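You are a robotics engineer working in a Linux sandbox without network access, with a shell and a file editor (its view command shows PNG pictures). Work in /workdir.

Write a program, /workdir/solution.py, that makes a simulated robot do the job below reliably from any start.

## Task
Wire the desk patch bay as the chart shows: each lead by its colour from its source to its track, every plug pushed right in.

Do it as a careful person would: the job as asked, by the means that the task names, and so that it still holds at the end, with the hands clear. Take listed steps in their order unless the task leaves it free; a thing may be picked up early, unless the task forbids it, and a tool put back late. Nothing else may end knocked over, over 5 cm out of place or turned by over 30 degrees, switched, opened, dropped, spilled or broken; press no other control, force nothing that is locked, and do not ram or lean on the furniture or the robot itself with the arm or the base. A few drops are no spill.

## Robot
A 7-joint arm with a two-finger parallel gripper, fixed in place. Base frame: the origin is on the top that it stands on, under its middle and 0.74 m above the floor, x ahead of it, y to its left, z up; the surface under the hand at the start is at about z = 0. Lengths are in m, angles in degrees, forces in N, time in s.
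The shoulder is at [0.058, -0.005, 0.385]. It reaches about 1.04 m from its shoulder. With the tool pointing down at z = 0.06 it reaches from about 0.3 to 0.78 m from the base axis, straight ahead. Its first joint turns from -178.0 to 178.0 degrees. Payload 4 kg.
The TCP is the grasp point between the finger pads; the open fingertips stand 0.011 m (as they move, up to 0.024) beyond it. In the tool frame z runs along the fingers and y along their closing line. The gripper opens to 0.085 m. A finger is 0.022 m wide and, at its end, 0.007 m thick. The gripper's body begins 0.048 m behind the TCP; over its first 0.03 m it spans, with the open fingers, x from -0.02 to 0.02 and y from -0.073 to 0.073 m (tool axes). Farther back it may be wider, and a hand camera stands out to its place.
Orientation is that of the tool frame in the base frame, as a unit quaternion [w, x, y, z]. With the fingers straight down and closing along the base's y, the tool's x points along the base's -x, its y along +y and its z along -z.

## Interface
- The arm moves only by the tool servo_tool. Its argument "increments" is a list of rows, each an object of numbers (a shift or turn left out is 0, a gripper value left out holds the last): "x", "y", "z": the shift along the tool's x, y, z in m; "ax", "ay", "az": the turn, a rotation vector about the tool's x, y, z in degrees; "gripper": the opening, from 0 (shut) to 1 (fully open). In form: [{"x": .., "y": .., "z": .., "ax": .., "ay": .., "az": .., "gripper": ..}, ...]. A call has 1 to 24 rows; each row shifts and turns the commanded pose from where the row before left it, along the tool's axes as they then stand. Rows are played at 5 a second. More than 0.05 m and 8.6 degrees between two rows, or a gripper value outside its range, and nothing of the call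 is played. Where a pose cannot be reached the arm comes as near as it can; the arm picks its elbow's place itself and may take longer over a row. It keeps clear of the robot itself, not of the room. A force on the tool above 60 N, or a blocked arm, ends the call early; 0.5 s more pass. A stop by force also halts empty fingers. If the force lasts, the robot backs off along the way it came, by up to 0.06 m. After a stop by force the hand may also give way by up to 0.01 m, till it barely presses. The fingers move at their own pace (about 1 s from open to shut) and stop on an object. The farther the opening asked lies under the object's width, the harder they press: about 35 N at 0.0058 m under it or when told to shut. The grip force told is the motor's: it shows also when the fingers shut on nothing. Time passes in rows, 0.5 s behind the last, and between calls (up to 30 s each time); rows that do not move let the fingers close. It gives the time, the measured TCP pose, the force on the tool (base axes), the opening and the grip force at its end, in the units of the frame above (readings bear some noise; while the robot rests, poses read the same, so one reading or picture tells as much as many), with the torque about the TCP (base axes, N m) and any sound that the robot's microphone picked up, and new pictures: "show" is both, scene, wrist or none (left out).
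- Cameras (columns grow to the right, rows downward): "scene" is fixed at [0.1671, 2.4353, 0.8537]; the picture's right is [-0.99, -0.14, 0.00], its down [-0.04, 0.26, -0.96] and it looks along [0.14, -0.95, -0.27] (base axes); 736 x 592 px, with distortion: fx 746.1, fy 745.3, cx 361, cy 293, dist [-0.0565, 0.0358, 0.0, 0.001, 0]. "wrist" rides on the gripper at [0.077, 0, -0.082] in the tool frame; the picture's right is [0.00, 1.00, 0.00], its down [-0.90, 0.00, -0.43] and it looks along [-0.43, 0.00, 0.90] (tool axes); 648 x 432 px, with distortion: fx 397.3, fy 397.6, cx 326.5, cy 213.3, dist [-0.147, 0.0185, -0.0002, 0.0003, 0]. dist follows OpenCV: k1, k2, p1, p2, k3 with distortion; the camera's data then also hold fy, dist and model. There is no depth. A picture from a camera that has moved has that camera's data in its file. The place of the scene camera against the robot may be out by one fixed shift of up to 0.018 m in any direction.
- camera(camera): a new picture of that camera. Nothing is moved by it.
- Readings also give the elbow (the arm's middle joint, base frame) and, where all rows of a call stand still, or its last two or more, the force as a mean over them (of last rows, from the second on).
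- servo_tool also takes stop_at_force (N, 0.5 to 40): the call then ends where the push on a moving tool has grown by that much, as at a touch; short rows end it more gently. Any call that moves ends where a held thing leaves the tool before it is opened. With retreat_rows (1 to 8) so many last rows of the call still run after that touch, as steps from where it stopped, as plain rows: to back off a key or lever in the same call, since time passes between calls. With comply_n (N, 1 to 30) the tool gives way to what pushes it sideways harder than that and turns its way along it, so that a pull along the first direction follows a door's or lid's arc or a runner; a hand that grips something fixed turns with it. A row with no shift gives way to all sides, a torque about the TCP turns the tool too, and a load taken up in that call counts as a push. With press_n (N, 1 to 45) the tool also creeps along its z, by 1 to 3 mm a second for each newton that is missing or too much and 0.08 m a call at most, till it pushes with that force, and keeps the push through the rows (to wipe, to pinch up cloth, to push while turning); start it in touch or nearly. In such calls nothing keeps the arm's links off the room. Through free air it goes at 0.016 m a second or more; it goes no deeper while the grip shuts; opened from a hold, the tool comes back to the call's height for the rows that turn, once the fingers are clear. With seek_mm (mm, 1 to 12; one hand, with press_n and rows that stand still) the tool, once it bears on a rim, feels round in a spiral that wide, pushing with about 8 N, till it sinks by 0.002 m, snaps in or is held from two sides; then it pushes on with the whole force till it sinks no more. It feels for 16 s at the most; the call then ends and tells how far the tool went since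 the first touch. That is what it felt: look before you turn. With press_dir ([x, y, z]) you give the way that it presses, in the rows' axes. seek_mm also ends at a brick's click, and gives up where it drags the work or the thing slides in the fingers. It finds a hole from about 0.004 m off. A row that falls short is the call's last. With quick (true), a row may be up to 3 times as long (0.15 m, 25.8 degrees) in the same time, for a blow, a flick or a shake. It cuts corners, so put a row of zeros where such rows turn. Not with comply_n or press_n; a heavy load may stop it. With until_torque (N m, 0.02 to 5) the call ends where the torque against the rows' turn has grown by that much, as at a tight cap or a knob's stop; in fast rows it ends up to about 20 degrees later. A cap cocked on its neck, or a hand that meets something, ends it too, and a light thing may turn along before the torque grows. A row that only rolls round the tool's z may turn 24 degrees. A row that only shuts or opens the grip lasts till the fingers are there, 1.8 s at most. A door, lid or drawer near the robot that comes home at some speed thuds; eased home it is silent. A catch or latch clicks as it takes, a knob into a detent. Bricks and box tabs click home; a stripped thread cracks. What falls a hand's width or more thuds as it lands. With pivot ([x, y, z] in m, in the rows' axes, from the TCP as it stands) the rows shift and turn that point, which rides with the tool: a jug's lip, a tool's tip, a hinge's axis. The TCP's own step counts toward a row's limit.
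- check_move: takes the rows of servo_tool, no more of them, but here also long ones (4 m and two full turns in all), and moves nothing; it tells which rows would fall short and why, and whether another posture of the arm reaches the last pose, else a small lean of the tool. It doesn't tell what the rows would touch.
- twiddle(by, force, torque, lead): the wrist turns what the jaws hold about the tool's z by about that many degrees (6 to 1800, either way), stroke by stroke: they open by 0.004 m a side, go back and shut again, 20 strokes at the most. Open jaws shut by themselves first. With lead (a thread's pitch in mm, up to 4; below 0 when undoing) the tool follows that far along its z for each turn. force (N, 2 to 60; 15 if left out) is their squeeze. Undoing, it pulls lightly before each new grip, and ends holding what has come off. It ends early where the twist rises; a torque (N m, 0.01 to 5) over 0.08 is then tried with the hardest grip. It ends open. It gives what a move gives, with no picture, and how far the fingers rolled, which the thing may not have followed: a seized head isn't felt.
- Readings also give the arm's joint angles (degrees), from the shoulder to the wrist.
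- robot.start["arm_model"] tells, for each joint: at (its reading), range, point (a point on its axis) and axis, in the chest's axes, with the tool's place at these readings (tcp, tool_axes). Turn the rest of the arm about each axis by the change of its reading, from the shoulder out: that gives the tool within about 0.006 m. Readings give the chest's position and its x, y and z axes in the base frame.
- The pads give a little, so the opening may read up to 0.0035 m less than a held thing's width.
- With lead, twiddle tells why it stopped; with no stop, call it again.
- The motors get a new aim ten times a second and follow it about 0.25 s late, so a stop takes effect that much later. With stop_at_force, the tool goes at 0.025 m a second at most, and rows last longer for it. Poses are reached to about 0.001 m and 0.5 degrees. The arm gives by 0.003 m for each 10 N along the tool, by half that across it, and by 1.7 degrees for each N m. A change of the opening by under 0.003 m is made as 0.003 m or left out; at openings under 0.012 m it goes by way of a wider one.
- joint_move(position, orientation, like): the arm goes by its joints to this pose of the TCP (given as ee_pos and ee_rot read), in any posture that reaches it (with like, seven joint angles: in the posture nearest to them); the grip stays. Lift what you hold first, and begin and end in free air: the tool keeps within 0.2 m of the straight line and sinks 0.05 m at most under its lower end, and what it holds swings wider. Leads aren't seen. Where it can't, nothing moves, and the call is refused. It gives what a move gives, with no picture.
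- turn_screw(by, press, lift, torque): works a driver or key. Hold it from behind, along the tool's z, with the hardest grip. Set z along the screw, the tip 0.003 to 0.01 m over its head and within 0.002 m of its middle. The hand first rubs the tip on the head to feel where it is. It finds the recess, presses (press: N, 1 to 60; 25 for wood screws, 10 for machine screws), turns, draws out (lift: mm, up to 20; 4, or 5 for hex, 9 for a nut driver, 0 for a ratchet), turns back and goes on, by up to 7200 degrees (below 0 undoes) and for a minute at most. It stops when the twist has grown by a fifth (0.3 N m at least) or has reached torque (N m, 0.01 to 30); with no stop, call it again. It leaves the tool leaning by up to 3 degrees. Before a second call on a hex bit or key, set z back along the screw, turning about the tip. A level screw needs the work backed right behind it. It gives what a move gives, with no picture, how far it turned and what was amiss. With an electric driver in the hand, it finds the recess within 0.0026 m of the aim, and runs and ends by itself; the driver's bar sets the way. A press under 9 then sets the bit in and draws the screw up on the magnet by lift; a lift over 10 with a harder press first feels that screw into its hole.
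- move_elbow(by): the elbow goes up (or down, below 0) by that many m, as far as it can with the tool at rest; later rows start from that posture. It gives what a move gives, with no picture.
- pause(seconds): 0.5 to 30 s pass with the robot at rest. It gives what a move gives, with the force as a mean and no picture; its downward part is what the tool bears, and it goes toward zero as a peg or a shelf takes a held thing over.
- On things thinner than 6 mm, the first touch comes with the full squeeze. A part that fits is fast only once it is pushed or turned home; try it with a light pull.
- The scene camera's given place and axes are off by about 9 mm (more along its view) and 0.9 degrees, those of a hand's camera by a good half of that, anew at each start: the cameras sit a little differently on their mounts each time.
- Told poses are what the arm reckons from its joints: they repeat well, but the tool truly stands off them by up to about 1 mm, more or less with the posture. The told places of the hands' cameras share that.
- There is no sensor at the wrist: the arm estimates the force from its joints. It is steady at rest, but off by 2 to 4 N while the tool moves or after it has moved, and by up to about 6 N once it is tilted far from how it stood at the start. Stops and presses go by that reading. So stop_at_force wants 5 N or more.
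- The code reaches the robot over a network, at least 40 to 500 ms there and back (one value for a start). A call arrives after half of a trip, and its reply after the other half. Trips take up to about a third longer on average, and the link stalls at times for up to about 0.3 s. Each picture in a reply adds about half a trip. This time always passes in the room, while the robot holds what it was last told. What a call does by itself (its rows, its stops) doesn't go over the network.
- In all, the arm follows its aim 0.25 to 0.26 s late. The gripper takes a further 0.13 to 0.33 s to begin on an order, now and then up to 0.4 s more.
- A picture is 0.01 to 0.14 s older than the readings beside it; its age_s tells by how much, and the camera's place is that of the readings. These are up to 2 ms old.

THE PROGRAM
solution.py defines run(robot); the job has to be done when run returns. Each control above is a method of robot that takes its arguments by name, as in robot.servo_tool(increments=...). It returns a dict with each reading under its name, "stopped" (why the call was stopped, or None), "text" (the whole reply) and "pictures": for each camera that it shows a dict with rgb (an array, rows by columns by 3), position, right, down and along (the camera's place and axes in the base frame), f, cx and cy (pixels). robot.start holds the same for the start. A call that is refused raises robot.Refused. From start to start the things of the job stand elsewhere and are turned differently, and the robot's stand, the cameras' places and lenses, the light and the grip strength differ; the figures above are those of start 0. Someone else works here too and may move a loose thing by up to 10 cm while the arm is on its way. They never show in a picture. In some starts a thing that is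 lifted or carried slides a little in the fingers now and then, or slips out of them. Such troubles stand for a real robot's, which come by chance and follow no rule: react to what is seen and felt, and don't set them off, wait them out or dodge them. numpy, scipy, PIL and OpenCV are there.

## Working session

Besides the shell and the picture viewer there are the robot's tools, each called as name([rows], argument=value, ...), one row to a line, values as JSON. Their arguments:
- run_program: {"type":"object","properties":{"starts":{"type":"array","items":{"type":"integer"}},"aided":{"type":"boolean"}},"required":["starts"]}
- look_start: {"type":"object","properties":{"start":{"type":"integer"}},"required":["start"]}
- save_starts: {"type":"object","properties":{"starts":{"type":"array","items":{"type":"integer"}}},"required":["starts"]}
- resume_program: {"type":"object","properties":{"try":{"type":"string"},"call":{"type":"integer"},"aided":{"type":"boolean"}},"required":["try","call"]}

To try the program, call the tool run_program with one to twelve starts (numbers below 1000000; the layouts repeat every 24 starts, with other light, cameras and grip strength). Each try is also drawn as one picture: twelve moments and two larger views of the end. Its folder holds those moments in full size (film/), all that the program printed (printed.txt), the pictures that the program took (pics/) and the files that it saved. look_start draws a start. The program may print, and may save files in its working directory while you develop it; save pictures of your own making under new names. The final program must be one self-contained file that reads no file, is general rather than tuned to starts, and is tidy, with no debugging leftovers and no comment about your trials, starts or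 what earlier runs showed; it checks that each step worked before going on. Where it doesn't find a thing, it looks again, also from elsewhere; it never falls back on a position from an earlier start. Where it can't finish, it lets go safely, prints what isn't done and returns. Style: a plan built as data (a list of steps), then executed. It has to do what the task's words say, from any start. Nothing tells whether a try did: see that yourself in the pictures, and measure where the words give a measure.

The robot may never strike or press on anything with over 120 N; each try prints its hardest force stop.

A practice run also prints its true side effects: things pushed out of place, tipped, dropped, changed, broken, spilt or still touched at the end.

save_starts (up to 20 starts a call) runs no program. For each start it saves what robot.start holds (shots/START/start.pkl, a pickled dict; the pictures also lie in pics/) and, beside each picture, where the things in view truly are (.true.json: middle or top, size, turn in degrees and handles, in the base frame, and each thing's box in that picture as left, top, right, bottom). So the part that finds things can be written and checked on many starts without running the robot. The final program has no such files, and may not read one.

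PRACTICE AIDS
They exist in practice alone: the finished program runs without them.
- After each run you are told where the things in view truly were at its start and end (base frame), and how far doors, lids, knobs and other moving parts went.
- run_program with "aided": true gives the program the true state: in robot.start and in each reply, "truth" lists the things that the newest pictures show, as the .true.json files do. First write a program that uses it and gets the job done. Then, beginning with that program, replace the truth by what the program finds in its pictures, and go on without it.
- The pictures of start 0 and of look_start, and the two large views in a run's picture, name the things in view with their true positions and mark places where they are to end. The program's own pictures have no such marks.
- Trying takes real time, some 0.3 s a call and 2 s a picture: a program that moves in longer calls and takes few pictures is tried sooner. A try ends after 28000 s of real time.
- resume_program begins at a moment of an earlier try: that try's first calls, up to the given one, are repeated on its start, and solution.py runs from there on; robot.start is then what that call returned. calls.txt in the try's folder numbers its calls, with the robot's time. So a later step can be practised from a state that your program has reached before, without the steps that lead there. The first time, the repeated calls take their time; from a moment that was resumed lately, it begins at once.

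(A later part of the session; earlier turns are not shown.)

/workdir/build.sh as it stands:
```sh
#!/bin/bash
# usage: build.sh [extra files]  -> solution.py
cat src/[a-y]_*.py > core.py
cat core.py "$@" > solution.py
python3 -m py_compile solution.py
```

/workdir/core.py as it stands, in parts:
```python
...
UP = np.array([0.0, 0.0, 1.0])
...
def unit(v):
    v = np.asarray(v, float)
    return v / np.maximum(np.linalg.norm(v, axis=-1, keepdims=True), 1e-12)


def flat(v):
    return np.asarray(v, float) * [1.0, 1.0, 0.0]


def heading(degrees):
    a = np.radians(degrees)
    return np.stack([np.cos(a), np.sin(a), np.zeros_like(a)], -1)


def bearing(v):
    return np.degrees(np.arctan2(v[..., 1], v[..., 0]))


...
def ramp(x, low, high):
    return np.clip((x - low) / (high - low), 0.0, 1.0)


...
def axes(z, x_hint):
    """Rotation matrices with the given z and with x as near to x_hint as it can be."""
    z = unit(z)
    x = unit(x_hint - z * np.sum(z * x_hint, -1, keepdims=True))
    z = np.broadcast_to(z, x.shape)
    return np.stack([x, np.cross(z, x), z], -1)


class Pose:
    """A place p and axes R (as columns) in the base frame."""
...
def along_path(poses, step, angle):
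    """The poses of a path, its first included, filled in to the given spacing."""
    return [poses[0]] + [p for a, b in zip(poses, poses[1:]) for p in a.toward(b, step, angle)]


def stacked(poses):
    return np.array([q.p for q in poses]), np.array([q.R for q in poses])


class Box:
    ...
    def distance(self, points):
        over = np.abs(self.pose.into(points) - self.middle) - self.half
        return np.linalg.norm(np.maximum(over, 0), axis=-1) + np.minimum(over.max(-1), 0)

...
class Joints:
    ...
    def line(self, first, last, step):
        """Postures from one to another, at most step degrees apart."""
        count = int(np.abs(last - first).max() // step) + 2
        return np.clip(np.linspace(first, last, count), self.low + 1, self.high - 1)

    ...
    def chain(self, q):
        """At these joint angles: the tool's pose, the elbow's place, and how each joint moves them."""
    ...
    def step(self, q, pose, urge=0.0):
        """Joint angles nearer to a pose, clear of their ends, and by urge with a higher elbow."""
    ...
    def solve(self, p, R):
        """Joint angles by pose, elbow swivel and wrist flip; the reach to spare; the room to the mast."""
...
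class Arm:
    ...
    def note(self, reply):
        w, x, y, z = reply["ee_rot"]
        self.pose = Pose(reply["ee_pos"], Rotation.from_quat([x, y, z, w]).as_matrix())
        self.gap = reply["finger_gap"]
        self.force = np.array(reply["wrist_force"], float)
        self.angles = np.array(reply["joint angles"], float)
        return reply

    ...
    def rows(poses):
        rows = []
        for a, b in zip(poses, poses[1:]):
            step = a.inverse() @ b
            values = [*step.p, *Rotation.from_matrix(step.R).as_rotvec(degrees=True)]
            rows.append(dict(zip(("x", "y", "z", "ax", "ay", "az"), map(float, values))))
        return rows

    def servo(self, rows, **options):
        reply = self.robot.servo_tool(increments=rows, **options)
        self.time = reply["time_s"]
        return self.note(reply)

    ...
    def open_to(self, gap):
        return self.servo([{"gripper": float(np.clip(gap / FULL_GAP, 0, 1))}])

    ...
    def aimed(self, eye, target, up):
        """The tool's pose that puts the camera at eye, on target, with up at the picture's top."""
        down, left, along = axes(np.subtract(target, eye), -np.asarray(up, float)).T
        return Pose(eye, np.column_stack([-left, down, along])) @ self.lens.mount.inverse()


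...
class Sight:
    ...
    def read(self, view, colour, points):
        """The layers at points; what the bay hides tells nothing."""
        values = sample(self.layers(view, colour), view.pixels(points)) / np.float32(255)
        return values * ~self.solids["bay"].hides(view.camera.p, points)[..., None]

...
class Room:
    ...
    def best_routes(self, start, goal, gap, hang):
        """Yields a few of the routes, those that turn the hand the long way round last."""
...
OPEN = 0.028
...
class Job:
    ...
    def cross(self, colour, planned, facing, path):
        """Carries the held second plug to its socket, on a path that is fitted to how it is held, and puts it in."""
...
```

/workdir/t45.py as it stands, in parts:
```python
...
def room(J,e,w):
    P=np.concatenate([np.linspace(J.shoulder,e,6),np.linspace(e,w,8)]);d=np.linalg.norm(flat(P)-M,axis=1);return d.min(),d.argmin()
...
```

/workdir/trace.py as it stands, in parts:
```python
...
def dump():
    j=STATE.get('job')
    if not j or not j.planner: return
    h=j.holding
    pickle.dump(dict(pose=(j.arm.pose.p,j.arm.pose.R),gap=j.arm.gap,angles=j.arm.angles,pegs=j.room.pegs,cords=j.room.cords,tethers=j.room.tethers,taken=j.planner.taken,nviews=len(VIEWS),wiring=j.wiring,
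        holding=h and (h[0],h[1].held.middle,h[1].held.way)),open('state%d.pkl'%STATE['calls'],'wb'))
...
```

```bash
cd /workdir && cat src/h_plan.py
```

```text
# ---------------------------------------------------------------- grips and carries

OPEN = 0.028
RELEASE = 0.024
HOVER = 0.012
# By the row of a lead's first socket: the sense in which its cable has to curl so that its arch
# keeps off the sockets that are still to be filled.
CURL = {TRACK: 1, SOURCE: -1}
# By that sense: how far out and how askew the other plug comes to lie, and in which directions.
REST = {1: (0.235, -18.0), -1: (0.215, 25.0)}
REST_WAYS = {1: (245, 235, 255, 265, 275, 225), -1: (278, 268, 288, 258)}
# Directions beyond the robot's end, for a bay with too little room in front.
SPARE_WAYS = (345, 0, 15, 30, 45, 60)
# How it may lie off that: round the first plug, and turned by its springy cable.
REST_SPREAD = ((-10, 15), (0, 0), (0, 25), (10, 15))
LEAN = 45.0
PLUG_ANGLES = (30, 35, 40, 45, 50, 55, 60)
# Steep grips, and by how much less they bite, so that the plug can swivel at the pads' corner.
STEEP = ((60, 0.0), (68, 0.0014), (75, 0.0027))
# Ways to carry a tethered plug: with the hand tilted or upright, and with the wrist first bent
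# over the other way or not. That frees it where it would else run into the end of its range.
STYLES = ((False, False), (False, True), (True, False), (True, True))


def plug_bite(height):
    """How far the pads reach past a plug's axis: to the ground if that is near."""
    return max(height - 0.0006, 0.0057) if height < 0.014 else 0.008


class Grip:
    """A tool pose that pinches a plug or a piece of cable, and what it costs."""

    def __init__(self, plug, side, angle, bite, flip=False, reach=0.0):
        """The hand comes from `side`, at `angle` to the plug, and reaches `bite` past its axis.

        A piece of cable is given as a plug too, with how far along the cable it is as `reach`.
        """
        sin, cos = np.sin(np.radians(angle)), np.cos(np.radians(angle))
        R = axes(plug.way * cos - side * sin, plug.way * sin + side * cos)
        corner = np.array([-PAD_HALF * np.sign(cos), 0.0, PAD_END])
        p = plug.at(-0.005 * np.sign(cos)) - side * bite - R @ corner
        self.pose = Pose(p, R * [-1, -1, 1] if flip else R)
        self.plug, self.side, self.angle, self.bite, self.flip = plug, side, angle, bite, flip
        self.held = plug.moved(self.pose.inverse())
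        self.reach, self.radius = reach, CABLE_RADIUS if reach else PLUG_RADIUS
        self.cost, self.skew, self.to_plugs = 0.0, 0, None

    @property
    def before(self):
        return self.pose + (self.side * 0.04 - self.pose.R[:, 2] * 0.03)

    @property
    def lifted(self):
        return self.pose + UP * 0.06

    @property
    def drop_height(self):
        """How high the held thing's middle is let go, with all of it just over the table."""
        return max(self.radius, self.bite) + 0.003 + TIP * abs(self.plug.way[2])

    def fitted(self, plug):
        """The same grip for a corrected plug."""
        plug = plug.skewed(self.skew)
        side = UP if plug.middle[2] < 0.014 else self.side
        side = unit(side - plug.way * (side @ plug.way))
        bite = self.bite + plug_bite(plug.middle[2]) - plug_bite(self.plug.middle[2])
        grip = Grip(plug, side, self.angle, bite, self.flip)
        grip.skew = self.skew
        return grip


def held_at(angle):
    """A plug in the tool's frame, as a grip at this angle takes it off the table."""
    return Grip(Plug(UP, heading(0.0)), UP, angle, plug_bite(PLUG_RADIUS)).held


def upright(held, facing, tip, lean=0.0, toward=None):
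    """The tool's pose that holds a plug straight down, the fingers leaning toward `facing`.

    With lean, the plug's boot is tipped that way or `toward`, so that the cable hangs on that side.
    """
    R = (turn(np.cross(UP, facing if toward is None else toward), lean) @ axes(-UP, -facing)
         @ axes(held.way, np.array([1.0, 0.0, -1.0])).T)
    return Pose(tip - R @ held.at(TIP), R)


def wrapping(facing, way):
    """The cost of a cable that leaves the hand this way: behind the fingers it winds round them."""
    return (np.maximum(between(facing, way) - 60, 0) / 30) ** 2


class Planner:
    """Chooses grips and paths.

    Its directions are in degrees round the bay: 0 is the end where the robot stands, 90 the back.
    """

    CELL = 0.005

    def __init__(self, room, sight):
        self.room, self.sight = room, sight
        self.joints, self.bay = room.arm.joints, sight.bay
        self.side = np.sign(self.bay.into(self.joints.shoulder)[0])
        self.known, self.shunned, self.tried_rests, self.tried_entries = {}, [], [], []
        self.taken = None

    def way(self, degrees):
        return (heading(degrees) * [self.side, 1, 1]) @ self.bay.R.T

    def spot(self, x, y):
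        """The place on the table that is x toward the robot's end and y toward the back."""
        return flat(self.bay.p) + np.multiply.outer(x, self.way(0.0)) + np.multiply.outer(y, self.way(90.0))

    def mouth(self, socket):
        return self.bay.out(SOCKETS[socket])

    def nearness(self, socket):
        return self.side * socket[1], socket[0] == TRACK

    def curl(self, strand):
        """The sense in which a plug's cable curls, or 0 if it hardly does."""
        bearings = bearing(np.array([piece.way for piece in strand[6:] if piece.score > 0.5]).reshape(-1, 3))
        turned = self.side * wrap(np.diff(bearings)).sum()
        return int(-np.sign(turned)) * (abs(turned) > 60)

    def map_table(self, views, but):
        ticks = np.arange(-0.75, 0.75, self.CELL)
        self.taken = ~self.sight.bare(views, level_grid(self.bay, ticks, ticks, 0.002 - BAY_HEIGHT), but)

    def clutter(self, points):
        """Whether anything but bare table is under these points."""
        cells = np.clip(np.rint((self.bay.into(points) + 0.75) / self.CELL), 0, len(self.taken) - 1)
        return self.taken[cells[..., 1].astype(int), cells[..., 0].astype(int)] | (
            PLATE.distance(flat(points) + UP * 0.08) < 0.03)

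    def strip(self, start, way, length, width):
        """The share of a strip of the table that is not bare."""
        return self.clutter(level_grid(Pose(start, axes(UP, way)), np.arange(0.0, length, 0.007),
                                       np.arange(-width / 2, width / 2, 0.007))).mean()

    def crowding(self, p, R, gap, margin, but=None):
        """By pose: a cost for what is near the hand, and 100 or more for what is in its way."""
        room = self.room
        fingers, body = room.clearance(p, R, gap)
        pegs = room.distances(p, R, gap, [v for k, v in room.pegs.items() if k != but]).min(1) - PLUG_RADIUS
        return (100.0 * ((fingers < margin) | (body < min(10 * margin, 0.008)) | (pegs < min(10 * margin, 0.003)))
                + ramp(body, 0.03, 0.008) + ramp(pegs, 0.012, 0.003) + room.brush(p, R, gap))

    def priced(self, grips, gap, views):
        """The grips that can be taken, the cheapest first."""
        if not grips:
            return []
        p, R = stacked([grip.pose for grip in grips])
        before = stacked([grip.before for grip in grips])[0]
        cost = np.maximum(self.joints.strain(p, R), self.joints.strain(before, R)) + [g.cost for g in grips]
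        keep = np.argsort(cost)[:min(np.sum(cost < 100), 400)]
        if not len(keep):
            return []
        grips, p, R, before, cost = [grips[k] for k in keep], p[keep], R[keep], before[keep], cost[keep]
        cost += self.crowding(p, R, gap, 0.0003) + self.crowding(before, R, gap, 0.003) / 2
        tips = np.array([[(x, side * (gap / 2 + y), PAD_END) for x in (-PAD_HALF, 0.0, PAD_HALF)
                          for y in np.arange(-0.004, 0.0081, 0.002)] for side in (-1, 1)])
        tips = tips @ R.transpose(0, 2, 1)[:, None] + p[:, None, None]
        cost += 100.0 * (tips[..., 2].min((1, 2)) < -0.0015)
        if views:
            low = tips[..., 2] < 0.012
            bare = np.any([self.sight.bare([view], flat(tips) + UP * 0.002) for view in views], 0)
            cost += 8 * ramp(np.max(np.sum(low & ~bare, 2) / (low.sum(2) + 0.1), 1), 0.0, 0.25)
        tethers = self.room.distances(p, R, gap, self.room.tethers.values())
        cost += np.sqrt(ramp(tethers, 0.004, -0.006).sum(1) + 1) - 1
        for failed in self.shunned:
            near = np.linalg.norm([grip.plug.middle - failed.plug.middle for grip in grips], axis=1) < 0.012
            cost += near * (2.5 + 2.0 * (R[:, :, 2] @ failed.pose.R[:, 2] > 0.9))
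        for grip, value in zip(grips, cost):
            grip.cost = value
        return sorted((grip for grip in grips if grip.cost < 50), key=lambda grip: grip.cost)

    def around(self, plug, angles, flips, reach=0.0, less=0.0):
        """Yields grips from above on a plug, or on a piece of cable so far along it."""
        height = plug.middle[2] - self.sight.ground(plug.middle)
        bite = min(height + 0.001, 0.012) if reach else plug_bite(height) - less
        rolls = (0,) if height < 0.014 else range(-180, 180, 20)
        skews = np.arange(-2, 3) * (18 if reach else 13) if height < 0.014 else (0,)
        for roll, skew, angle, flip in itertools.product(rolls, skews, angles, flips):
            part = plug.skewed(skew)
            grip = Grip(part, turn(part.way, roll) @ axes(part.way, UP + 1e-3)[:, 0], angle, bite, flip, reach)
            grip.skew, grip.cost = skew, (skew / (36 if reach else 18)) ** 2 + 0.7 * flip * (angle > 90)
            if grip.pose.R[2, 2] < -0.3:
                yield grip

    def plug_grips(self, plug, views):
        """Grips by which a plug can be put into a socket, the cheapest first."""
        grips = list(self.around(plug, PLUG_ANGLES, (False,)))
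        for grip in grips:
            grip.cost += abs(grip.angle - 40) / 30 + max(grip.angle - 50, 0) / 3
        return self.priced(grips, OPEN, views)

    def any_grips(self, plugs, strands, views, tethered=False):
        """Grips that are good enough to move a lead: on a plug from any side, or on the cable.

        The cable is best taken near a loose plug, or at its middle if both plugs are loose.
        """
        angles, flips = range(30, 151, 15), (False, True)
        on_plugs = [grip for plug in plugs for grip in self.around(plug, angles, flips)]
        on_cable, count = [], 15 if tethered else 17
        for plug, strand in zip(plugs, strands):
            for piece, reach in zip(strand[2:count:2], ALONG_CABLE[2::2]):
                near = tethered or reach < 0.1
                off = abs(reach - 0.05) + 0.04 * (not tethered) if near else abs(reach - 0.18)
                for grip in self.around(piece, angles, flips, reach) if piece.score > 1.5 else ():
                    grip.cost += 1.5 + abs(grip.angle - 90) / 35 + 15 * off
                    grip.to_plugs = flat(np.mean([end.middle for end in ([plug] if near else plugs)], 0) - piece.middle)
                    on_cable.append(grip)
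        grips = self.priced(on_plugs, OPEN, views) + self.priced(on_cable, OPEN, views)
        return sorted(grips, key=lambda grip: grip.cost)

    def entries(self, socket, held, margin=0.001):
        """By direction that the fingers face: the cost of holding a plug over a socket."""
        facings = np.arange(0, 360, 5)
        p, R = stacked([upright(held, facing, self.mouth(socket)) for facing in self.way(facings)])
        cost = np.maximum(self.joints.strain(p - UP * SHAFT, R), self.joints.strain(p + UP * 0.06, R))
        cost += self.crowding(p - UP * SHAFT, R, RELEASE, margin, socket)
        cost += np.mean([self.crowding(p + UP * rise, R, RELEASE, margin, socket) for rise in (0.0, 0.04)], 0)
        sight_lines = np.linspace(self.mouth(socket) + UP * 0.01, p + R @ self.room.arm.lens.mount.p, 20)
        pegs = [peg for other, peg in self.room.pegs.items() if other != socket]
        for weight, things in ((1.2, self.room.cords.values()), (1.8, pegs)):
            cost += weight * ramp(nearest(sight_lines, things).min(0), 0.016, 0.008)
        for facing in (facing for tried, facing in self.tried_entries if tried == socket):
            cost += 2.5 * ramp(between(self.way(facings), facing), 35, 10)
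        return dict(zip(facings.tolist(), cost))

    def refaced(self, socket, held, facing):
        """The direction near facing that suits a plug as it truly lies between the pads, or None."""
        cost, degrees = min((cost + (between(self.way(degrees), facing) / 10) ** 2, degrees)
                            for degrees, cost in self.entries(socket, held, 0.0001).items())
        return self.way(degrees) if cost < 45 else None

    def recalled(self, work, *details):
        """The result of some work, kept until the room changes."""
        if (work, details) not in self.known:
            self.known[work, details] = work(*details)
        return self.known[work, details]

    def usual_entries(self, socket, angle):
        return self.entries(socket, held_at(angle))

    def carry_cost(self, held, path):
        """The cost of what is near the hand and its plug on a path, and of the arm's strain."""
        p, R = stacked(along_path(path, 0.03, 15))
        plug = held.at(np.linspace(0.0, TIP, 4)) @ R.transpose(0, 2, 1) + p[:, None]
        near = nearest(plug, self.room.cords.values()).min(1)
        return (self.crowding(p, R, 2 * PLUG_RADIUS, 0.003).max() + self.joints.strain(p, R).max()
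                + ramp(near, 0.02, 0.005).sum() / 2)

    # ---- a lead's first plug

    def rest(self, socket, curl, degrees, reach=0.0):
        """A lead's second plug as it waits on the table, in this direction from the first.

        With reach, it is the piece of its cable that is so far along.
        """
        out, skew = REST[curl]
        rise = 0.45 * max(reach - 0.03, 0.0)
        return Plug(flat(self.mouth(socket)) + self.way(degrees) * (out - 0.65 * reach) + UP * (PLUG_RADIUS + rise),
                    self.way(degrees + skew * (1 - 4 * reach)) - UP * min(10 * rise, 0.3))

    def patch(self, socket, curl, degrees):
        """Points on the table that should be bare for a plug to wait there."""
        rest = self.rest(socket, curl, degrees)
        return level_grid(Pose(flat(rest.middle), axes(UP, rest.way)), np.arange(-0.05, 0.07, 0.004),
                          np.arange(-0.044, 0.045, 0.004), CABLE_RADIUS)

    def second_cost(self, ends, curl, degrees, sprung):
        rest = self.rest(ends[0], curl, degrees)
        plans = self.to_second(Plug(rest.middle, turn(UP, -self.side * curl * sprung) @ rest.way), (), ends, 1)
        return min([plan[0] for plan in plans] + [35.0])

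    def rest_cost(self, ends, curl, degrees):
        """The cost of going on from a rest, where the plug may lie a little off."""
        return np.mean([self.recalled(self.second_cost, ends, curl, degrees + off, sprung)
                        for off, sprung in REST_SPREAD])

    def rest_costs(self, ends):
        """The costs by (curl, direction) of a lead's rests. The last lead may curl either way."""
        usual, last = CURL[ends[0][0]], len(self.room.pegs) >= 10
        costs = {(curl, degrees): ((degrees - REST_WAYS[curl][0]) / 25) ** 2 + 2.0 * (curl != usual)
                 + self.rest_cost(ends, curl, degrees)
                 for curl in (usual, -usual)[:1 + last] for degrees in REST_WAYS[curl]}
        if min(costs.values()) > 25:
            costs.update({(1, degrees): 8 + self.rest_cost(ends, 1, degrees) for degrees in SPARE_WAYS})
        return costs

    def curls(self, ends):
        """The senses in which a lead may curl, the better one first."""
        rests = self.rest_costs(ends)
        good = [rest for rest in sorted(rests, key=rests.get) if rests[rest] < min(rests.values()) + 6]
        return list(dict.fromkeys(curl for curl, _ in good))

    def first_choices(self, ends, curl, entries):
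        """(cost, direction of the rest, direction that the fingers face) for a lead's first plug."""
        rests, ahead = self.rest_costs(ends), 17.5 - 7.5 * curl
        least = min(rests.values())
        return [min(((there - least) / 2 + cost + (wrap(facing + ahead - degrees) / 35) ** 2, degrees, facing)
                    for facing, cost in entries.items()) for (sense, degrees), there in rests.items() if sense == curl]

    def laying(self, held, socket, curl, degrees, facing):
        """(cost, path) that draw the dangling plug along the table to its rest, and end over the socket."""
        mouth = self.mouth(socket)
        degrees += 4.0 + 18.0 * curl
        for start, rise in itertools.product((0, 1, 2), (0.0, 0.035)):
            first = degrees + curl * (90 + 10 * curl - 25 * start)
            toward = degrees + curl * (135 + 10 * curl - 8 * start)
            out = self.way(degrees) * (0.3 - 0.01 * curl) - self.way(toward - 73 * curl) * 0.083
            # Each stop: the shares of the way in and of the hand's turn, the height and the lean.
            stops = ((-0.25, 0.0, 0.32, LEAN), (-0.25, 0.0, 0.27, LEAN), (0.0, 0.0, 0.09, LEAN),
                     (0.45, 0.4, 0.075 + rise, 40), (0.9, 1.0, 0.06 + rise, 24))
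            path = [upright(held, self.way(first + (facing - first) * turned), flat(mouth) + out * (1 - part) + UP * z,
                            lean, self.way(toward + (facing - toward) * turned)) for part, turned, z, lean in stops]
            yield (0.4 * start + 20 * rise,
                   self.room.eased(path[:3]) + path[3:] + [upright(held, self.way(facing), mouth + UP * HOVER)])

    def to_first(self, ends, curl, angle, held=None, count=1):
        """So many (cost, rest, facing, path) for a lead's first plug, the cheapest first."""
        socket, plans = ends[0], []
        entries = self.entries(socket, held) if held else self.recalled(self.usual_entries, socket, angle)
        held = held or held_at(angle)
        for cost, degrees, facing in self.first_choices(ends, curl, entries):
            cost += 30 * self.clutter(self.patch(socket, curl, degrees)).mean()
            for extra, path in self.laying(held, socket, curl, degrees, facing):
                plans.append((cost + extra + self.carry_cost(held, path[:-1]), self.rest(socket, curl, degrees),
                              self.way(facing), path))
        plans.sort(key=lambda plan: plan[0])
        feasible = (plan for plan in plans if plan[0] < 50 and self.joints.manage(plan[3]))
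        return list(itertools.islice(feasible, count))

    # ---- a lead's second plug

    def descent(self, held, mouth, facing, top, aside, lean):
        """From the carrying height down beside a socket, and in from the side as the plug comes upright."""
        beside = mouth - facing * aside
        return [*self.room.eased([upright(held, facing, flat(beside) + UP * top, lean),
                                  upright(held, facing, flat(beside) + UP * min(top - 0.02, 0.12), lean / 3)]),
                upright(held, facing, beside + UP * (HOVER + 0.008), aside * 200),
                upright(held, facing, mouth + UP * HOVER)]

    def orbits(self, start, goal, anchor, height, style, reach=0.0):
        """(cost, path) that take a tethered plug round its anchor toward goal; see STYLES.

        The cost is mostly that of the twist that this puts into the cable.
        """
        anchor, (tilted, bent_over) = flat(self.mouth(anchor)), style
        first, last = flat(start.p) - anchor, flat(goal.p) - anchor
        height = min(height, 0.32 - reach)
        widest = min(np.interp(height, (0.14, 0.26), (0.2, 0.12)), np.sqrt((0.28 - reach) ** 2 - (height - 0.09) ** 2))
        radii = (min(np.linalg.norm(first), widest), widest * 0.8, min(np.linalg.norm(last), widest))
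        yaw = bearing(start.R[:, 1]) + 90
        turned = wrap(bearing(goal.R[:, 1]) + 90 - bearing(last) - yaw + bearing(first))
        swing, shares = wrap(bearing(last) - bearing(first)), np.arange(6) / 6
        for swing in [swing] + [swing - 360 * np.sign(swing)] * bool(abs(swing) > 120):
            places = anchor + heading(bearing(first) + swing * shares) * np.interp(shares, (0, 0.4, 1), radii)[:, None]
            places[:, 2] = np.maximum(height - 0.04 * (shares == 0), start.p[2])
            lift, skip = [start + (UP * 0.04 - unit(first) * 0.01)], 0
            if bent_over:
                skip = 1 + np.sum(np.linalg.norm(flat(places[:2] - self.joints.shoulder), axis=1) < 0.36)
                lift += [Pose(places[skip - 1], start.R), *self.joints.bent_over(Pose(places[skip - 1], start.R))]
            path = []
            for t, place in zip(shares[skip:], places[skip:]):
                down = unit(lift[-1].R[:, 2] * (1 - t) + goal.R[:, 2] * t) if tilted else -UP
                path.append(Pose(place, turn(np.cross(down, UP), between(down, -UP))
                                 @ axes(-UP, heading(yaw + (swing + turned) * t))))
            yield ((turned - swing) / 120) ** 2 + 0.5 * tilted + 0.5 * bent_over, lift + self.room.eased(path)

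    def crossings(self, grip, ends, facing):
        """Yields (cost, path) that take a tethered plug over the cables to its socket, the best first."""
        for style in STYLES:
            options = []
            for top, aside in itertools.product((0.1, 0.135, 0.17, 0.205), (0.04, 0.01)):
                lean = max(grip.angle - 35, 10) if style[0] else LEAN
                descent = self.descent(grip.held, self.mouth(ends[1]), facing, top, aside, lean)
                for cost, path in self.orbits(grip.pose, descent[0], ends[0], top + 0.045, style):
                    cost += self.carry_cost(grip.held, path + descent[:3]) + 8 * top - 20 * aside
                    options.append((cost, path + descent))
            yield from (option for option in sorted(options, key=lambda option: option[0])[:2] if option[0] < 50)

    def to_second(self, plug, views, ends, count=5):
        """(cost, grip, facing, path) for a lead's second plug, the cheapest first."""
        first, second = ends
        home = self.mouth(first) - self.mouth(second)
        inward = self.way(90.0 if second[0] == TRACK else 270.0)
        pairs = []
        for grip in self.plug_grips(plug, views):
            entries = [(cost + wrapping(self.way(degrees), home) + between(self.way(degrees), inward) / 45, degrees)
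                       for degrees, cost in self.recalled(self.usual_entries, second, grip.angle).items()]
            grip.cost += wrapping(np.cross(UP, grip.pose.R[:, 1]), flat(plug.middle - self.mouth(first)))
            pairs += [(grip.cost + cost, grip, self.way(degrees))
                      for cost, degrees in sorted(entries)[:7:3] if cost < 30]
        plans = []
        for cost, grip, facing in sorted(pairs, key=lambda pair: pair[0])[:4 + 4 * count]:
            options = []
            for extra, path in self.crossings(grip, ends, facing):
                whole = [grip.before, grip.pose, *path]
                if self.joints.manage(whole):
                    easy = self.joints.manage(whole, COMFORT)
                    options.append((cost + extra + 6 * (not easy), grip, facing, path))
                    if easy:
                        break
            plans += sorted(options, key=lambda plan: plan[0])[:1]
            if len(plans) == count:
                break
        return sorted(plans, key=lambda plan: plan[0])

    def returns(self, start, grip, ends):
        """Paths that lay a tethered plug at a rest, the cheapest first."""
        anchor, options, rests = ends[0], [], self.rest_costs(ends)
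        for (curl, degrees), there in rests.items():
            rest = self.rest(anchor, curl, degrees, grip.reach)
            laid = Grip(rest, axes(rest.way, UP)[:, 0], grip.angle, 0.0, grip.flip).pose + UP * 0.002
            above = laid + (UP * 0.05 - flat(rest.way) * 0.02)
            there += 5 * sum(np.linalg.norm(laid.p - place) < 0.03 for place in self.tried_rests) - min(rests.values())
            for height, style in itertools.product((0.12, 0.17, 0.23), STYLES[:3]):
                for cost, path in self.orbits(start, laid, anchor, height, style, grip.reach):
                    path += [above, laid]
                    options.append((there + cost / 3 + self.carry_cost(grip.held, path) + 4 * height, path))
        return [path for cost, path in sorted(options, key=lambda option: option[0]) if cost < 70]

    def rolls(self, plug, views, ends):
        """Yields (grip, path, plan) for a second plug that can only be taken steeply.

        The path lays it at a rest, and its last four poses roll the hand down over it, so that it
        swivels between the pads. The plan is one of to_second from there.
        """
        grips = [grip for angle, less in STEEP for grip in self.around(plug, (angle,), (False,), less=less)]
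        onward = {}
        for grip in self.priced(grips, OPEN, views)[:5]:
            paths = self.returns(grip.pose, grip, ends)
            for path in paths[:4] + paths[4:22:3]:
                laid = grip.held.moved(path[-1])
                place = tuple(np.round(laid.middle[:2], 2))
                if place not in onward:
                    onward[place] = self.to_second(Plug(flat(laid.middle) + UP * PLUG_RADIUS, laid.way), (), ends)
                for plan in (plan for plan in onward[place] if plan[1].angle < 50):
                    slanted = plan[1]
                    roll = [Grip(slanted.plug, UP, angle, bite).pose for angle, bite in np.linspace(
                        (grip.angle, min(grip.bite, slanted.bite)), (slanted.angle, slanted.bite), 4)]
                    whole = [*path[:-1], roll[0] + UP * 0.01, *roll]
                    if self.joints.manage([grip.before, grip.pose, *whole, *plan[3]]):
                        yield grip, whole, plan
                        break

    # ---- a whole lead

    def lanes(self, grip, aside=None):
        """Paths that set a gripped lead down as it lay, where a plug is then easily taken.

        With aside, it has to be off that place, and off all the table in front where second plugs wait.
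        """
        ahead, span = (grip.to_plugs, np.linalg.norm(grip.to_plugs)) if grip.reach else (grip.plug.way, 0.0)
        ends = self.spot(*np.meshgrid(np.arange(-0.48, 0.49, 0.04), np.arange(-0.32, 0.17, 0.03))).reshape(-1, 3)
        ends = ends[~self.clutter(ends[:, None] + 0.05 * heading(np.arange(0.0, 360.0, 30.0))).any(1)]
        front = Box((-0.21, -0.33, -0.1), (0.16, -0.1, 0.1), Pose(self.spot(0, 0), self.bay.R * [self.side, 1, 1]))
        lanes = []
        for way in self.way(np.arange(0.0, 360.0, 15.0)):
            spin = turn(UP, bearing(way) - bearing(ahead))
            laid = Pose(spin @ (grip.pose.p - grip.plug.middle) + UP * grip.drop_height - way * span,
                        spin @ grip.pose.R)
            down = [laid + (way * max(span, 0.13) + UP * z) for z in (0.35, 0.3 - span / 2)] + [laid]
            later = [Grip(Plug(UP * PLUG_RADIUS, turn(UP, skew) @ way), UP, 40, 0.0057) for skew in (-20, 20)]
            poses = down + [grip.pose for grip in later] + [grip.before for grip in later]
            strain = np.max([self.joints.strain(ends + q.p, np.tile(q.R, (len(ends), 1, 1))) for q in poses], 0)
            for end, cost in zip(ends[strain < 4], strain[strain < 4]):
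                cost += 30 * self.strip(end + way * 0.07, -way, 0.27, 0.13) + between(way, self.way(210.0)) / 60
                cost += np.linalg.norm(end - self.spot(-0.1, -0.23)) / 0.2
                if aside is not None:
                    lead = end - np.outer((-0.05, 0.06, 0.17), way)
                    away = np.minimum(front.distance(lead), np.linalg.norm(lead - aside, axis=1) - 0.13)
                    cost += 60 * ramp(away, 0.04, -0.06).mean()
                lanes.append((cost, [pose + end for pose in poses]))
        lanes = [(cost + self.crowding(*stacked(poses), OPEN, 0.0003).max(), poses[:3])
                 for cost, poses in sorted(lanes, key=lambda lane: lane[0])[:150]]
        return [path for cost, path in sorted(lanes, key=lambda lane: lane[0]) if cost < 50]
```

```bash
cd /workdir && grep -h -B3 -A3 "blocked" runs/045_start43/log.txt | cut -c1-170 | head -20; cat > e32.py <<'E'

np.set_printoptions(precision=3,suppress=True,linewidth=170)
import pickle
def run(robot):
    job=Job(robot);arm=job.arm;J=arm.joints;room=job.room;D=[]
    def swivel(q):
        tool,el,*_=J.chain(q);line=unit(tool.p-J.hand*tool.R[:,2]-J.shoulder);ab=unit(UP-line*line[2]);e=el-J.shoulder
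        return np.degrees(np.arctan2(e@np.cross(line,ab),e@ab))
    def mroom(q):
        tool,el,*_=J.chain(q);lo=unit(tool.p-J.hand*tool.R[:,2]-el);L=el+np.outer((0,.1,.2,.3),lo)
        return (J.mast.distance(L)-.055-.04*ramp(L[:,2],.68,.74)).min()
    def say(tag,r=None):
        q=arm.angles;D.append((tag,q.copy(),arm.pose.p,arm.pose.R,r and r['stopped']))
        print(tag,arm.pose.p,np.round(q),'el',J.chain(q)[1],'sw %.0f room %.3f'%(swivel(q),mroom(q)),(r and r['stopped'] or '')[:70],'t%.1f'%(r['time_s'] if r and 'time_s' in r else 0))
    def jm(sw,pose=None):
        pose=pose or arm.pose
        q=J.solve(pose.p[None],pose.R[None])[0][0,int(round((sw+60)/10)),0]
        x,y,z,w=Rotation.from_matrix(pose.R).as_quat()
        try: r=arm.note(robot.joint_move(position=pose.p.tolist(),orientation=[w,x,y,z],like=q.tolist()));say('jm %d like %s'%(sw,np.round(q)),r)
        except robot.Refused as e: print('jm refused',sw,str(e)[:200])
    def go(path,tag,n=4):
        poses=along_path([arm.pose,*path],.045,8)
        print('check',robot.check_move(increments=arm.rows(poses[:25]))['text'][:160].replace('\n',' '))
        while len(poses)>1:
            q=arm.angles
            for p in poses[1:n+1]: q=J.step(J.step(q,p)[0],p)[0]
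            r=arm.servo(arm.rows([arm.pose,*poses[1:n+1]]));say(tag+' (model sw %.0f)'%swivel(q),r);poses=poses[n:]
            if r['stopped']: return False
        return True
    foot=flat(J.shoulder)
    def at(b,r=.46,z=.45,yaw=0): return Pose(foot+heading(b)*r+UP*z,axes(-UP,heading(b+180+yaw)))
    say('start');arm.open_to(OPEN)
    way=heading(bearing(arm.pose.p-foot)/2);goal=arm.aimed(foot+way*.4+UP*.62,foot+way*.33,way)
    route=next(room.best_routes(arm.pose,goal,arm.gap,0.))
    go(route,'first',2)
    jm(20);jm(-20)
    go([at(b) for b in (80,70,60,50)],'in')
    for sw in (0,-20,20):
        jm(sw);go([at(b) for b in range(55,116,5)],'out%d'%sw);go([at(b) for b in range(int(bearing(arm.pose.p-foot)),49,-5)],'back',8)
    for b,r,z in ((90,.46,.45),(100,.46,.45),(90,.36,.3),(100,.55,.2)):
        jm(0);go([at(60,r,z)],'to',12);jm(20 if mroom(J.solve(*stacked([at(90)]))[0][0,8,0])>mroom(J.solve(*stacked([at(90)]))[0][0,4,0]) else -20)
        go([at(c,r,z) for c in range(65,b+1,5)],'to',12)
        for by in (.1,-.03,-.03): say('elbow %.2f'%by,arm.note(robot.move_elbow(by=by)))
        go([at(c,r,z) for c in range(b,59,-5)],'back',12)
    pickle.dump(D,open('d.pkl','wb'))
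E
./build.sh e32.py
```

```text
 543.0 #310 travel failed Pose([0.433 0.326 0.3  ] z[-0.55  0.09 -0.83])
 543.0 #310 travel failed Pose([0.411 0.205 0.354] z[-0.44  0.35 -0.83])
 543.0 #310 > second_end yellow 
 561.0 #314 STOP stopped in row 5: the arm was blocked (hand on something outside); the [0.5943, 0.3415, 0.8175] [-1.1, 1.1, -5.4]
 561.0 #314 ! swing a move was stopped: stopped in row 5: the arm was blocked (hand on something outside); the commanded pose is now the measured one
 561.0 #314 > put_down 
 576.8 #323 view 56 [0.   0.38 0.34]
 582.3 #327 view 57 [0.2  0.38 0.45]
```

run_program(starts=[63], aided=true)

```text
start 63: the program crashed; ended at 35 s after 16 calls; force stops 0; side effects: none; picture: runs/055_start63/film.png
truly, at the start (base frame, m): red patch lead middle [0.404, 0.722, 0.003]; red plug middle [0.294, 0.765, 0.006], turned -100.0 degrees; red plug middle [0.286, 0.721, 0.006], turned -100.0 degrees; yellow patch lead middle [0.301, 0.242, 0.004]; yellow plug middle [0.182, 0.231, 0.006], turned -62.0 degrees; green patch lead middle [0.331, 0.803, 0.003]; green plug middle [0.223, 0.851, 0.006], turned -103.0 degrees; green plug middle [0.214, 0.807, 0.006], turned -103.0 degrees; blue patch lead middle [0.294, 0.016, 0.003]; white patch lead middle [0.412, 0.164, 0.003]; white plug middle [0.308, 0.108, 0.006], turned -72.0 degrees; orange patch lead middle [0.274, 0.626, 0.003]; orange plug middle [0.184, 0.666, 0.006], turned -127.0 degrees; orange plug middle [0.157, 0.63, 0.006], turned -127.0 degrees
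truly, at the end (base frame, m): red patch lead middle [0.404, 0.722, 0.003]; red plug middle [0.294, 0.765, 0.006], turned -100.0 degrees; red plug middle [0.286, 0.721, 0.006], turned -100.0 degrees; yellow patch lead middle [0.301, 0.242, 0.004]; yellow plug middle [0.182, 0.231, 0.006], turned -62.0 degrees; green patch lead middle [0.331, 0.803, 0.003]; green plug middle [0.223, 0.851, 0.006], turned -103.0 degrees; green plug middle [0.214, 0.807, 0.006], turned -103.0 degrees; white plug middle [0.308, 0.108, 0.006], turned -72.0 degrees; orange patch lead middle [0.274, 0.626, 0.003]; orange plug middle [0.184, 0.666, 0.006], turned -127.0 degrees; orange plug middle [0.157, 0.63, 0.006], turned -127.0 degrees
 0.004 stopped in row 2: the arm was blocked (arm near the robot's body); the t2.8
jm 20 like [ 92.  31. -36.  80.  18.  75.  52.] [-0.134  0.453  0.355] [ 92.  31. -35.  79.  18.  75.  52.] el [0.057 0.216 0.746] sw 21 room 0.021  t4.2
jm refused -20 it found no way there; nothing moved
check every row is in reach
in (model sw 23) [-0.034  0.452  0.39 ] [ 74.  28. -44.  81.  19.  78.  91.] el [0.119 0.183 0.759] sw 24 room 0.055  t6.3
in (model sw 28) [0.064 0.453 0.425] [ 58.  28. -52.  78.  21.  85. 130.] el [0.167 0.157 0.76 ] sw 28 room 0.105  t7.9
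in (model sw 33) [0.178 0.443 0.45 ] [ 43.  29. -56.  72.  24.  91. 160.] el [0.212 0.131 0.755] sw 32 room 0.165  t10.4
in (model sw 31) [0.322 0.375 0.45 ] [ 24.  28. -52.  73.  21.  89. 162.] el [0.236 0.07  0.76 ] sw 29 room 0.196  t12.0
in (model sw 29) [0.356 0.352 0.45 ] [ 21.  28. -51.  72.  22.  90. 162.] el [0.243 0.061 0.759] sw 28 room 0.203  t13.7
jm 0 like [  50.   20.   -0.   73.    0.   87. -180.] [0.355 0.353 0.45 ] [  61.   21.   17.   73.   -5.   87. -175.] el [0.138 0.13  0.777] sw -6 room 0.098  t31.6
check would fall short: row 6, 7, 8, 9, 10, 11, 12, 13 (row 6: the arm would meet the robot's body; short by 0.025 m and 3.0 degrees; another posture of the arm reach
out0 (model sw -4) [0.216 0.431 0.45 ] [  80.   20.   15.   74.   -4.   86. -176.] el [0.09  0.142 0.78 ] sw -5 room 0.050  t33.6
out0 (model sw -4) [0.154 0.45  0.451] [  85.   20.   11.   73.   -4.   87. -176.] el [0.078 0.146 0.779] sw -3 room 0.038  t34.9
Traceback (most recent call last):
  File "solution.py", line 2431, in run
    jm(sw);go([at(b) for b in range(55,116,5)],'out%d'%sw);go([at(b) for b in range(int(bearing(arm.pose.p-foot)),49,-5)],'back',8)
           ~~^^^^^^^^^^^^^^^^^^^^^^^^^^^^^^^^^^^^^^^^^^^^^
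  File "solution.py", line 2419, in go
    r=arm.servo(arm.rows([arm.pose,*poses[1:n+1]]));say(tag+' (model sw %.0f)'%swivel(q),r);poses=poses[n:]
  File "solution.py", line 463, in servo
    reply = self.robot.servo_tool(increments=rows, **options)
Refused: row 1 steps farther than a row can; nothing moved
```

```bash
cd /workdir; cat runs/054_start63/printed.txt | cut -c1-230
```

```text
cat: runs/054_start63/printed.txt: No such file or directory
```

```bash
cd /workdir; ls runs | tail -3; head -8 runs/055_start63/printed.txt | cut -c1-230
python3 - <<'E'
s=open('e32.py').read()
s=s.replace("r=arm.servo(arm.rows([arm.pose,*poses[1:n+1]]));","goal=poses[:n+1][-1];r=arm.servo(arm.rows(along_path([arm.pose,*poses[1:n+1]],.048,8.4))[:24]);")
s=s.replace("            if r['stopped']: return False","            if r['stopped'] or np.linalg.norm(goal.p-arm.pose.p)>.02: print('  short %.3f'%np.linalg.norm(goal.p-arm.pose.p),r['text'][-200:].replace('\\n',' ') if 0 else '');return False")
s=s.replace("axes(-UP,heading(b+180+yaw))","axes(-UP,heading(b+90+yaw))")
open('e32.py','w').write(s)
E
./build.sh e32.py
```

```text
053_start65
053_start66
055_start63
start [-0.134  0.452  0.355] [ 97.  30. -27.  80.  14.  74.  56.] el [0.042 0.206 0.751] sw 16 room 0.004  t0.0
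check every row is in reach
first (model sw 14) [-0.134  0.453  0.355] [ 97.  30. -27.  80.  14.  74.  56.] el [0.042 0.206 0.751] sw 16 room 0.004 stopped in row 2: the arm was blocked (arm near the robot's body); the t2.8
jm 20 like [ 92.  31. -36.  80.  18.  75.  52.] [-0.134  0.453  0.355] [ 92.  31. -35.  79.  18.  75.  52.] el [0.057 0.216 0.746] sw 21 room 0.021  t4.2
jm refused -20 it found no way there; nothing moved
check every row is in reach
in (model sw 23) [-0.034  0.452  0.39 ] [ 74.  28. -44.  81.  19.  78.  91.] el [0.119 0.183 0.759] sw 24 room 0.055  t6.3
in (model sw 28) [0.064 0.453 0.425] [ 58.  28. -52.  78.  21.  85. 130.] el [0.167 0.157 0.76 ] sw 28 room 0.105  t7.9
```

run_program(starts=[63], aided=true)

```text
start 63: the program ran to its end; ended at 140 s after 79 calls; force stops 0; side effects: none; picture: runs/056_start63/film.png
truly, at the start (base frame, m): red patch lead middle [0.404, 0.722, 0.003]; red plug middle [0.294, 0.765, 0.006], turned -100.0 degrees; red plug middle [0.286, 0.721, 0.006], turned -100.0 degrees; yellow patch lead middle [0.301, 0.242, 0.004]; yellow plug middle [0.182, 0.231, 0.006], turned -62.0 degrees; green patch lead middle [0.331, 0.803, 0.003]; green plug middle [0.223, 0.851, 0.006], turned -103.0 degrees; green plug middle [0.214, 0.807, 0.006], turned -103.0 degrees; blue patch lead middle [0.294, 0.016, 0.003]; white patch lead middle [0.412, 0.164, 0.003]; white plug middle [0.308, 0.108, 0.006], turned -72.0 degrees; orange patch lead middle [0.274, 0.626, 0.003]; orange plug middle [0.184, 0.666, 0.006], turned -127.0 degrees; orange plug middle [0.157, 0.63, 0.006], turned -127.0 degrees
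truly, at the end (base frame, m): red patch lead middle [0.404, 0.722, 0.003]; red plug middle [0.294, 0.765, 0.006], turned -100.0 degrees; red plug middle [0.286, 0.721, 0.006], turned -100.0 degrees; yellow patch lead middle [0.301, 0.242, 0.004]; yellow plug middle [0.182, 0.231, 0.006], turned -62.0 degrees; yellow plug middle [0.204, 0.191, 0.006], turned -62.0 degrees; green patch lead middle [0.331, 0.803, 0.003]; green plug middle [0.223, 0.851, 0.006], turned -103.0 degrees; green plug middle [0.214, 0.807, 0.006], turned -103.0 degrees; blue patch lead middle [0.294, 0.016, 0.003]; white patch lead middle [0.412, 0.164, 0.003]; white plug middle [0.294, 0.151, 0.006], turned -72.0 degrees; white plug middle [0.308, 0.108, 0.006], turned -72.0 degrees; orange patch lead middle [0.274, 0.626, 0.003]; orange plug middle [0.184, 0.666, 0.006], turned -127.0 degrees; orange plug middle [0.157, 0.63, 0.006], turned -127.0 degrees
  71.  38.  97.  59.] el [0.305 0.088 0.716] sw 52 room 0.268  t91.0
jm 0 like [60. 21. -0. 73. -0. 87. 90.] [0.29 0.4  0.45] [60. 21.  0. 73. -0. 87. 90.] el [0.139 0.126 0.778] sw 2 room 0.099  t95.5
check every row is in reach
to (model sw 1) [0.239 0.311 0.3  ] [ 58.  14.  -2. 111.   1.  54.  89.] el [0.119 0.085 0.793] sw 2 room 0.080  t97.5
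jm 20 like [ 19.  21. -54. 111.  20.  58.  68.] [0.239 0.311 0.3  ] [ 20.  22. -53. 110.  21.  58.  67.] el [0.209 0.046 0.776] sw 21 room 0.169  t100.9
check every row is in reach
to (model sw 26) [0.059 0.359 0.3  ] [ 46.  25. -60. 110.  26.  59.  63.] el [0.189 0.119 0.767] sw 26 room 0.123  t103.3
elbow 0.10 [0.06  0.359 0.3  ] [ 85.  14.  -6. 111.   2.  54.  89.] el [0.075 0.103 0.792] sw 3 room 0.034  t106.1
elbow -0.03 [0.06  0.359 0.3  ] [ 46.  25. -60. 110.  25.  59.  64.] el [0.188 0.119 0.768] sw 26 room 0.123  t108.9
elbow -0.03 [0.06  0.359 0.3  ] [ 39.  34. -76. 110.  37.  65.  51.] el [0.246 0.138 0.736] sw 40 room 0.148  t110.5
check every row is in reach
back (model sw 37) [0.24  0.311 0.301] [ 10.  32. -72. 110.  34.  64.  54.] el [0.277 0.03  0.744] sw 37 room 0.237  t113.1
jm 0 like [ 60.  14.  -0. 111.   0.  54.  90.] [0.239 0.311 0.3  ] [ 59.  14.  -1. 111.   1.  54.  90.] el [0.118 0.087 0.792] sw 1 room 0.078  t117.2
check every row is in reach
to (model sw 2) [0.336 0.476 0.201] [59. 44. -1. 81.  0. 55. 90.] el [0.213 0.248 0.688] sw 2 room 0.214  t120.0
jm 20 like [ 45.  46. -27.  81.  23.  58.  73.] [0.336 0.476 0.202] [ 45.  47. -28.  80.  24.  58.  73.] el [0.282 0.211 0.673] sw 22 room 0.283  t122.4
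check every row is in reach
to (model sw 26) [0.061 0.551 0.199] [ 72.  49. -34.  80.  29.  60.  69.] el [0.164 0.298 0.663] sw 27 room 0.190  t126.6
to (model sw 28) [-0.037  0.542  0.201] [ 81.  49. -36.  80.  31.  61.  67.] el [0.115 0.312 0.661] sw 28 room 0.156  t128.2
elbow 0.10 [-0.036  0.542  0.201] [96. 44. -6. 80.  6. 56. 86.] el [0.033 0.291 0.687] sw 6 room 0.076  t130.2
elbow -0.03 [-0.036  0.541  0.2  ] [ 82.  49. -35.  80.  30.  60.  68.] el [0.112 0.311 0.664] sw 27 room 0.153  t132.2
elbow -0.03 [-0.036  0.541  0.2  ] [ 75.  55. -51.  80.  44.  66.  59.] el [0.158 0.326 0.632] sw 41 room 0.199  t133.8
check every row is in reach
back (model sw 38) [0.224 0.525 0.2  ] [ 49.  53. -46.  80.  40.  64.  62.] el [0.285 0.246 0.641] sw 38 room 0.290  t138.0
back (model sw 36) [0.335 0.477 0.2  ] [ 37.  52. -45.  80.  39.  64.  62.] el [0.329 0.192 0.645] sw 36 room 0.329  t139.8
```

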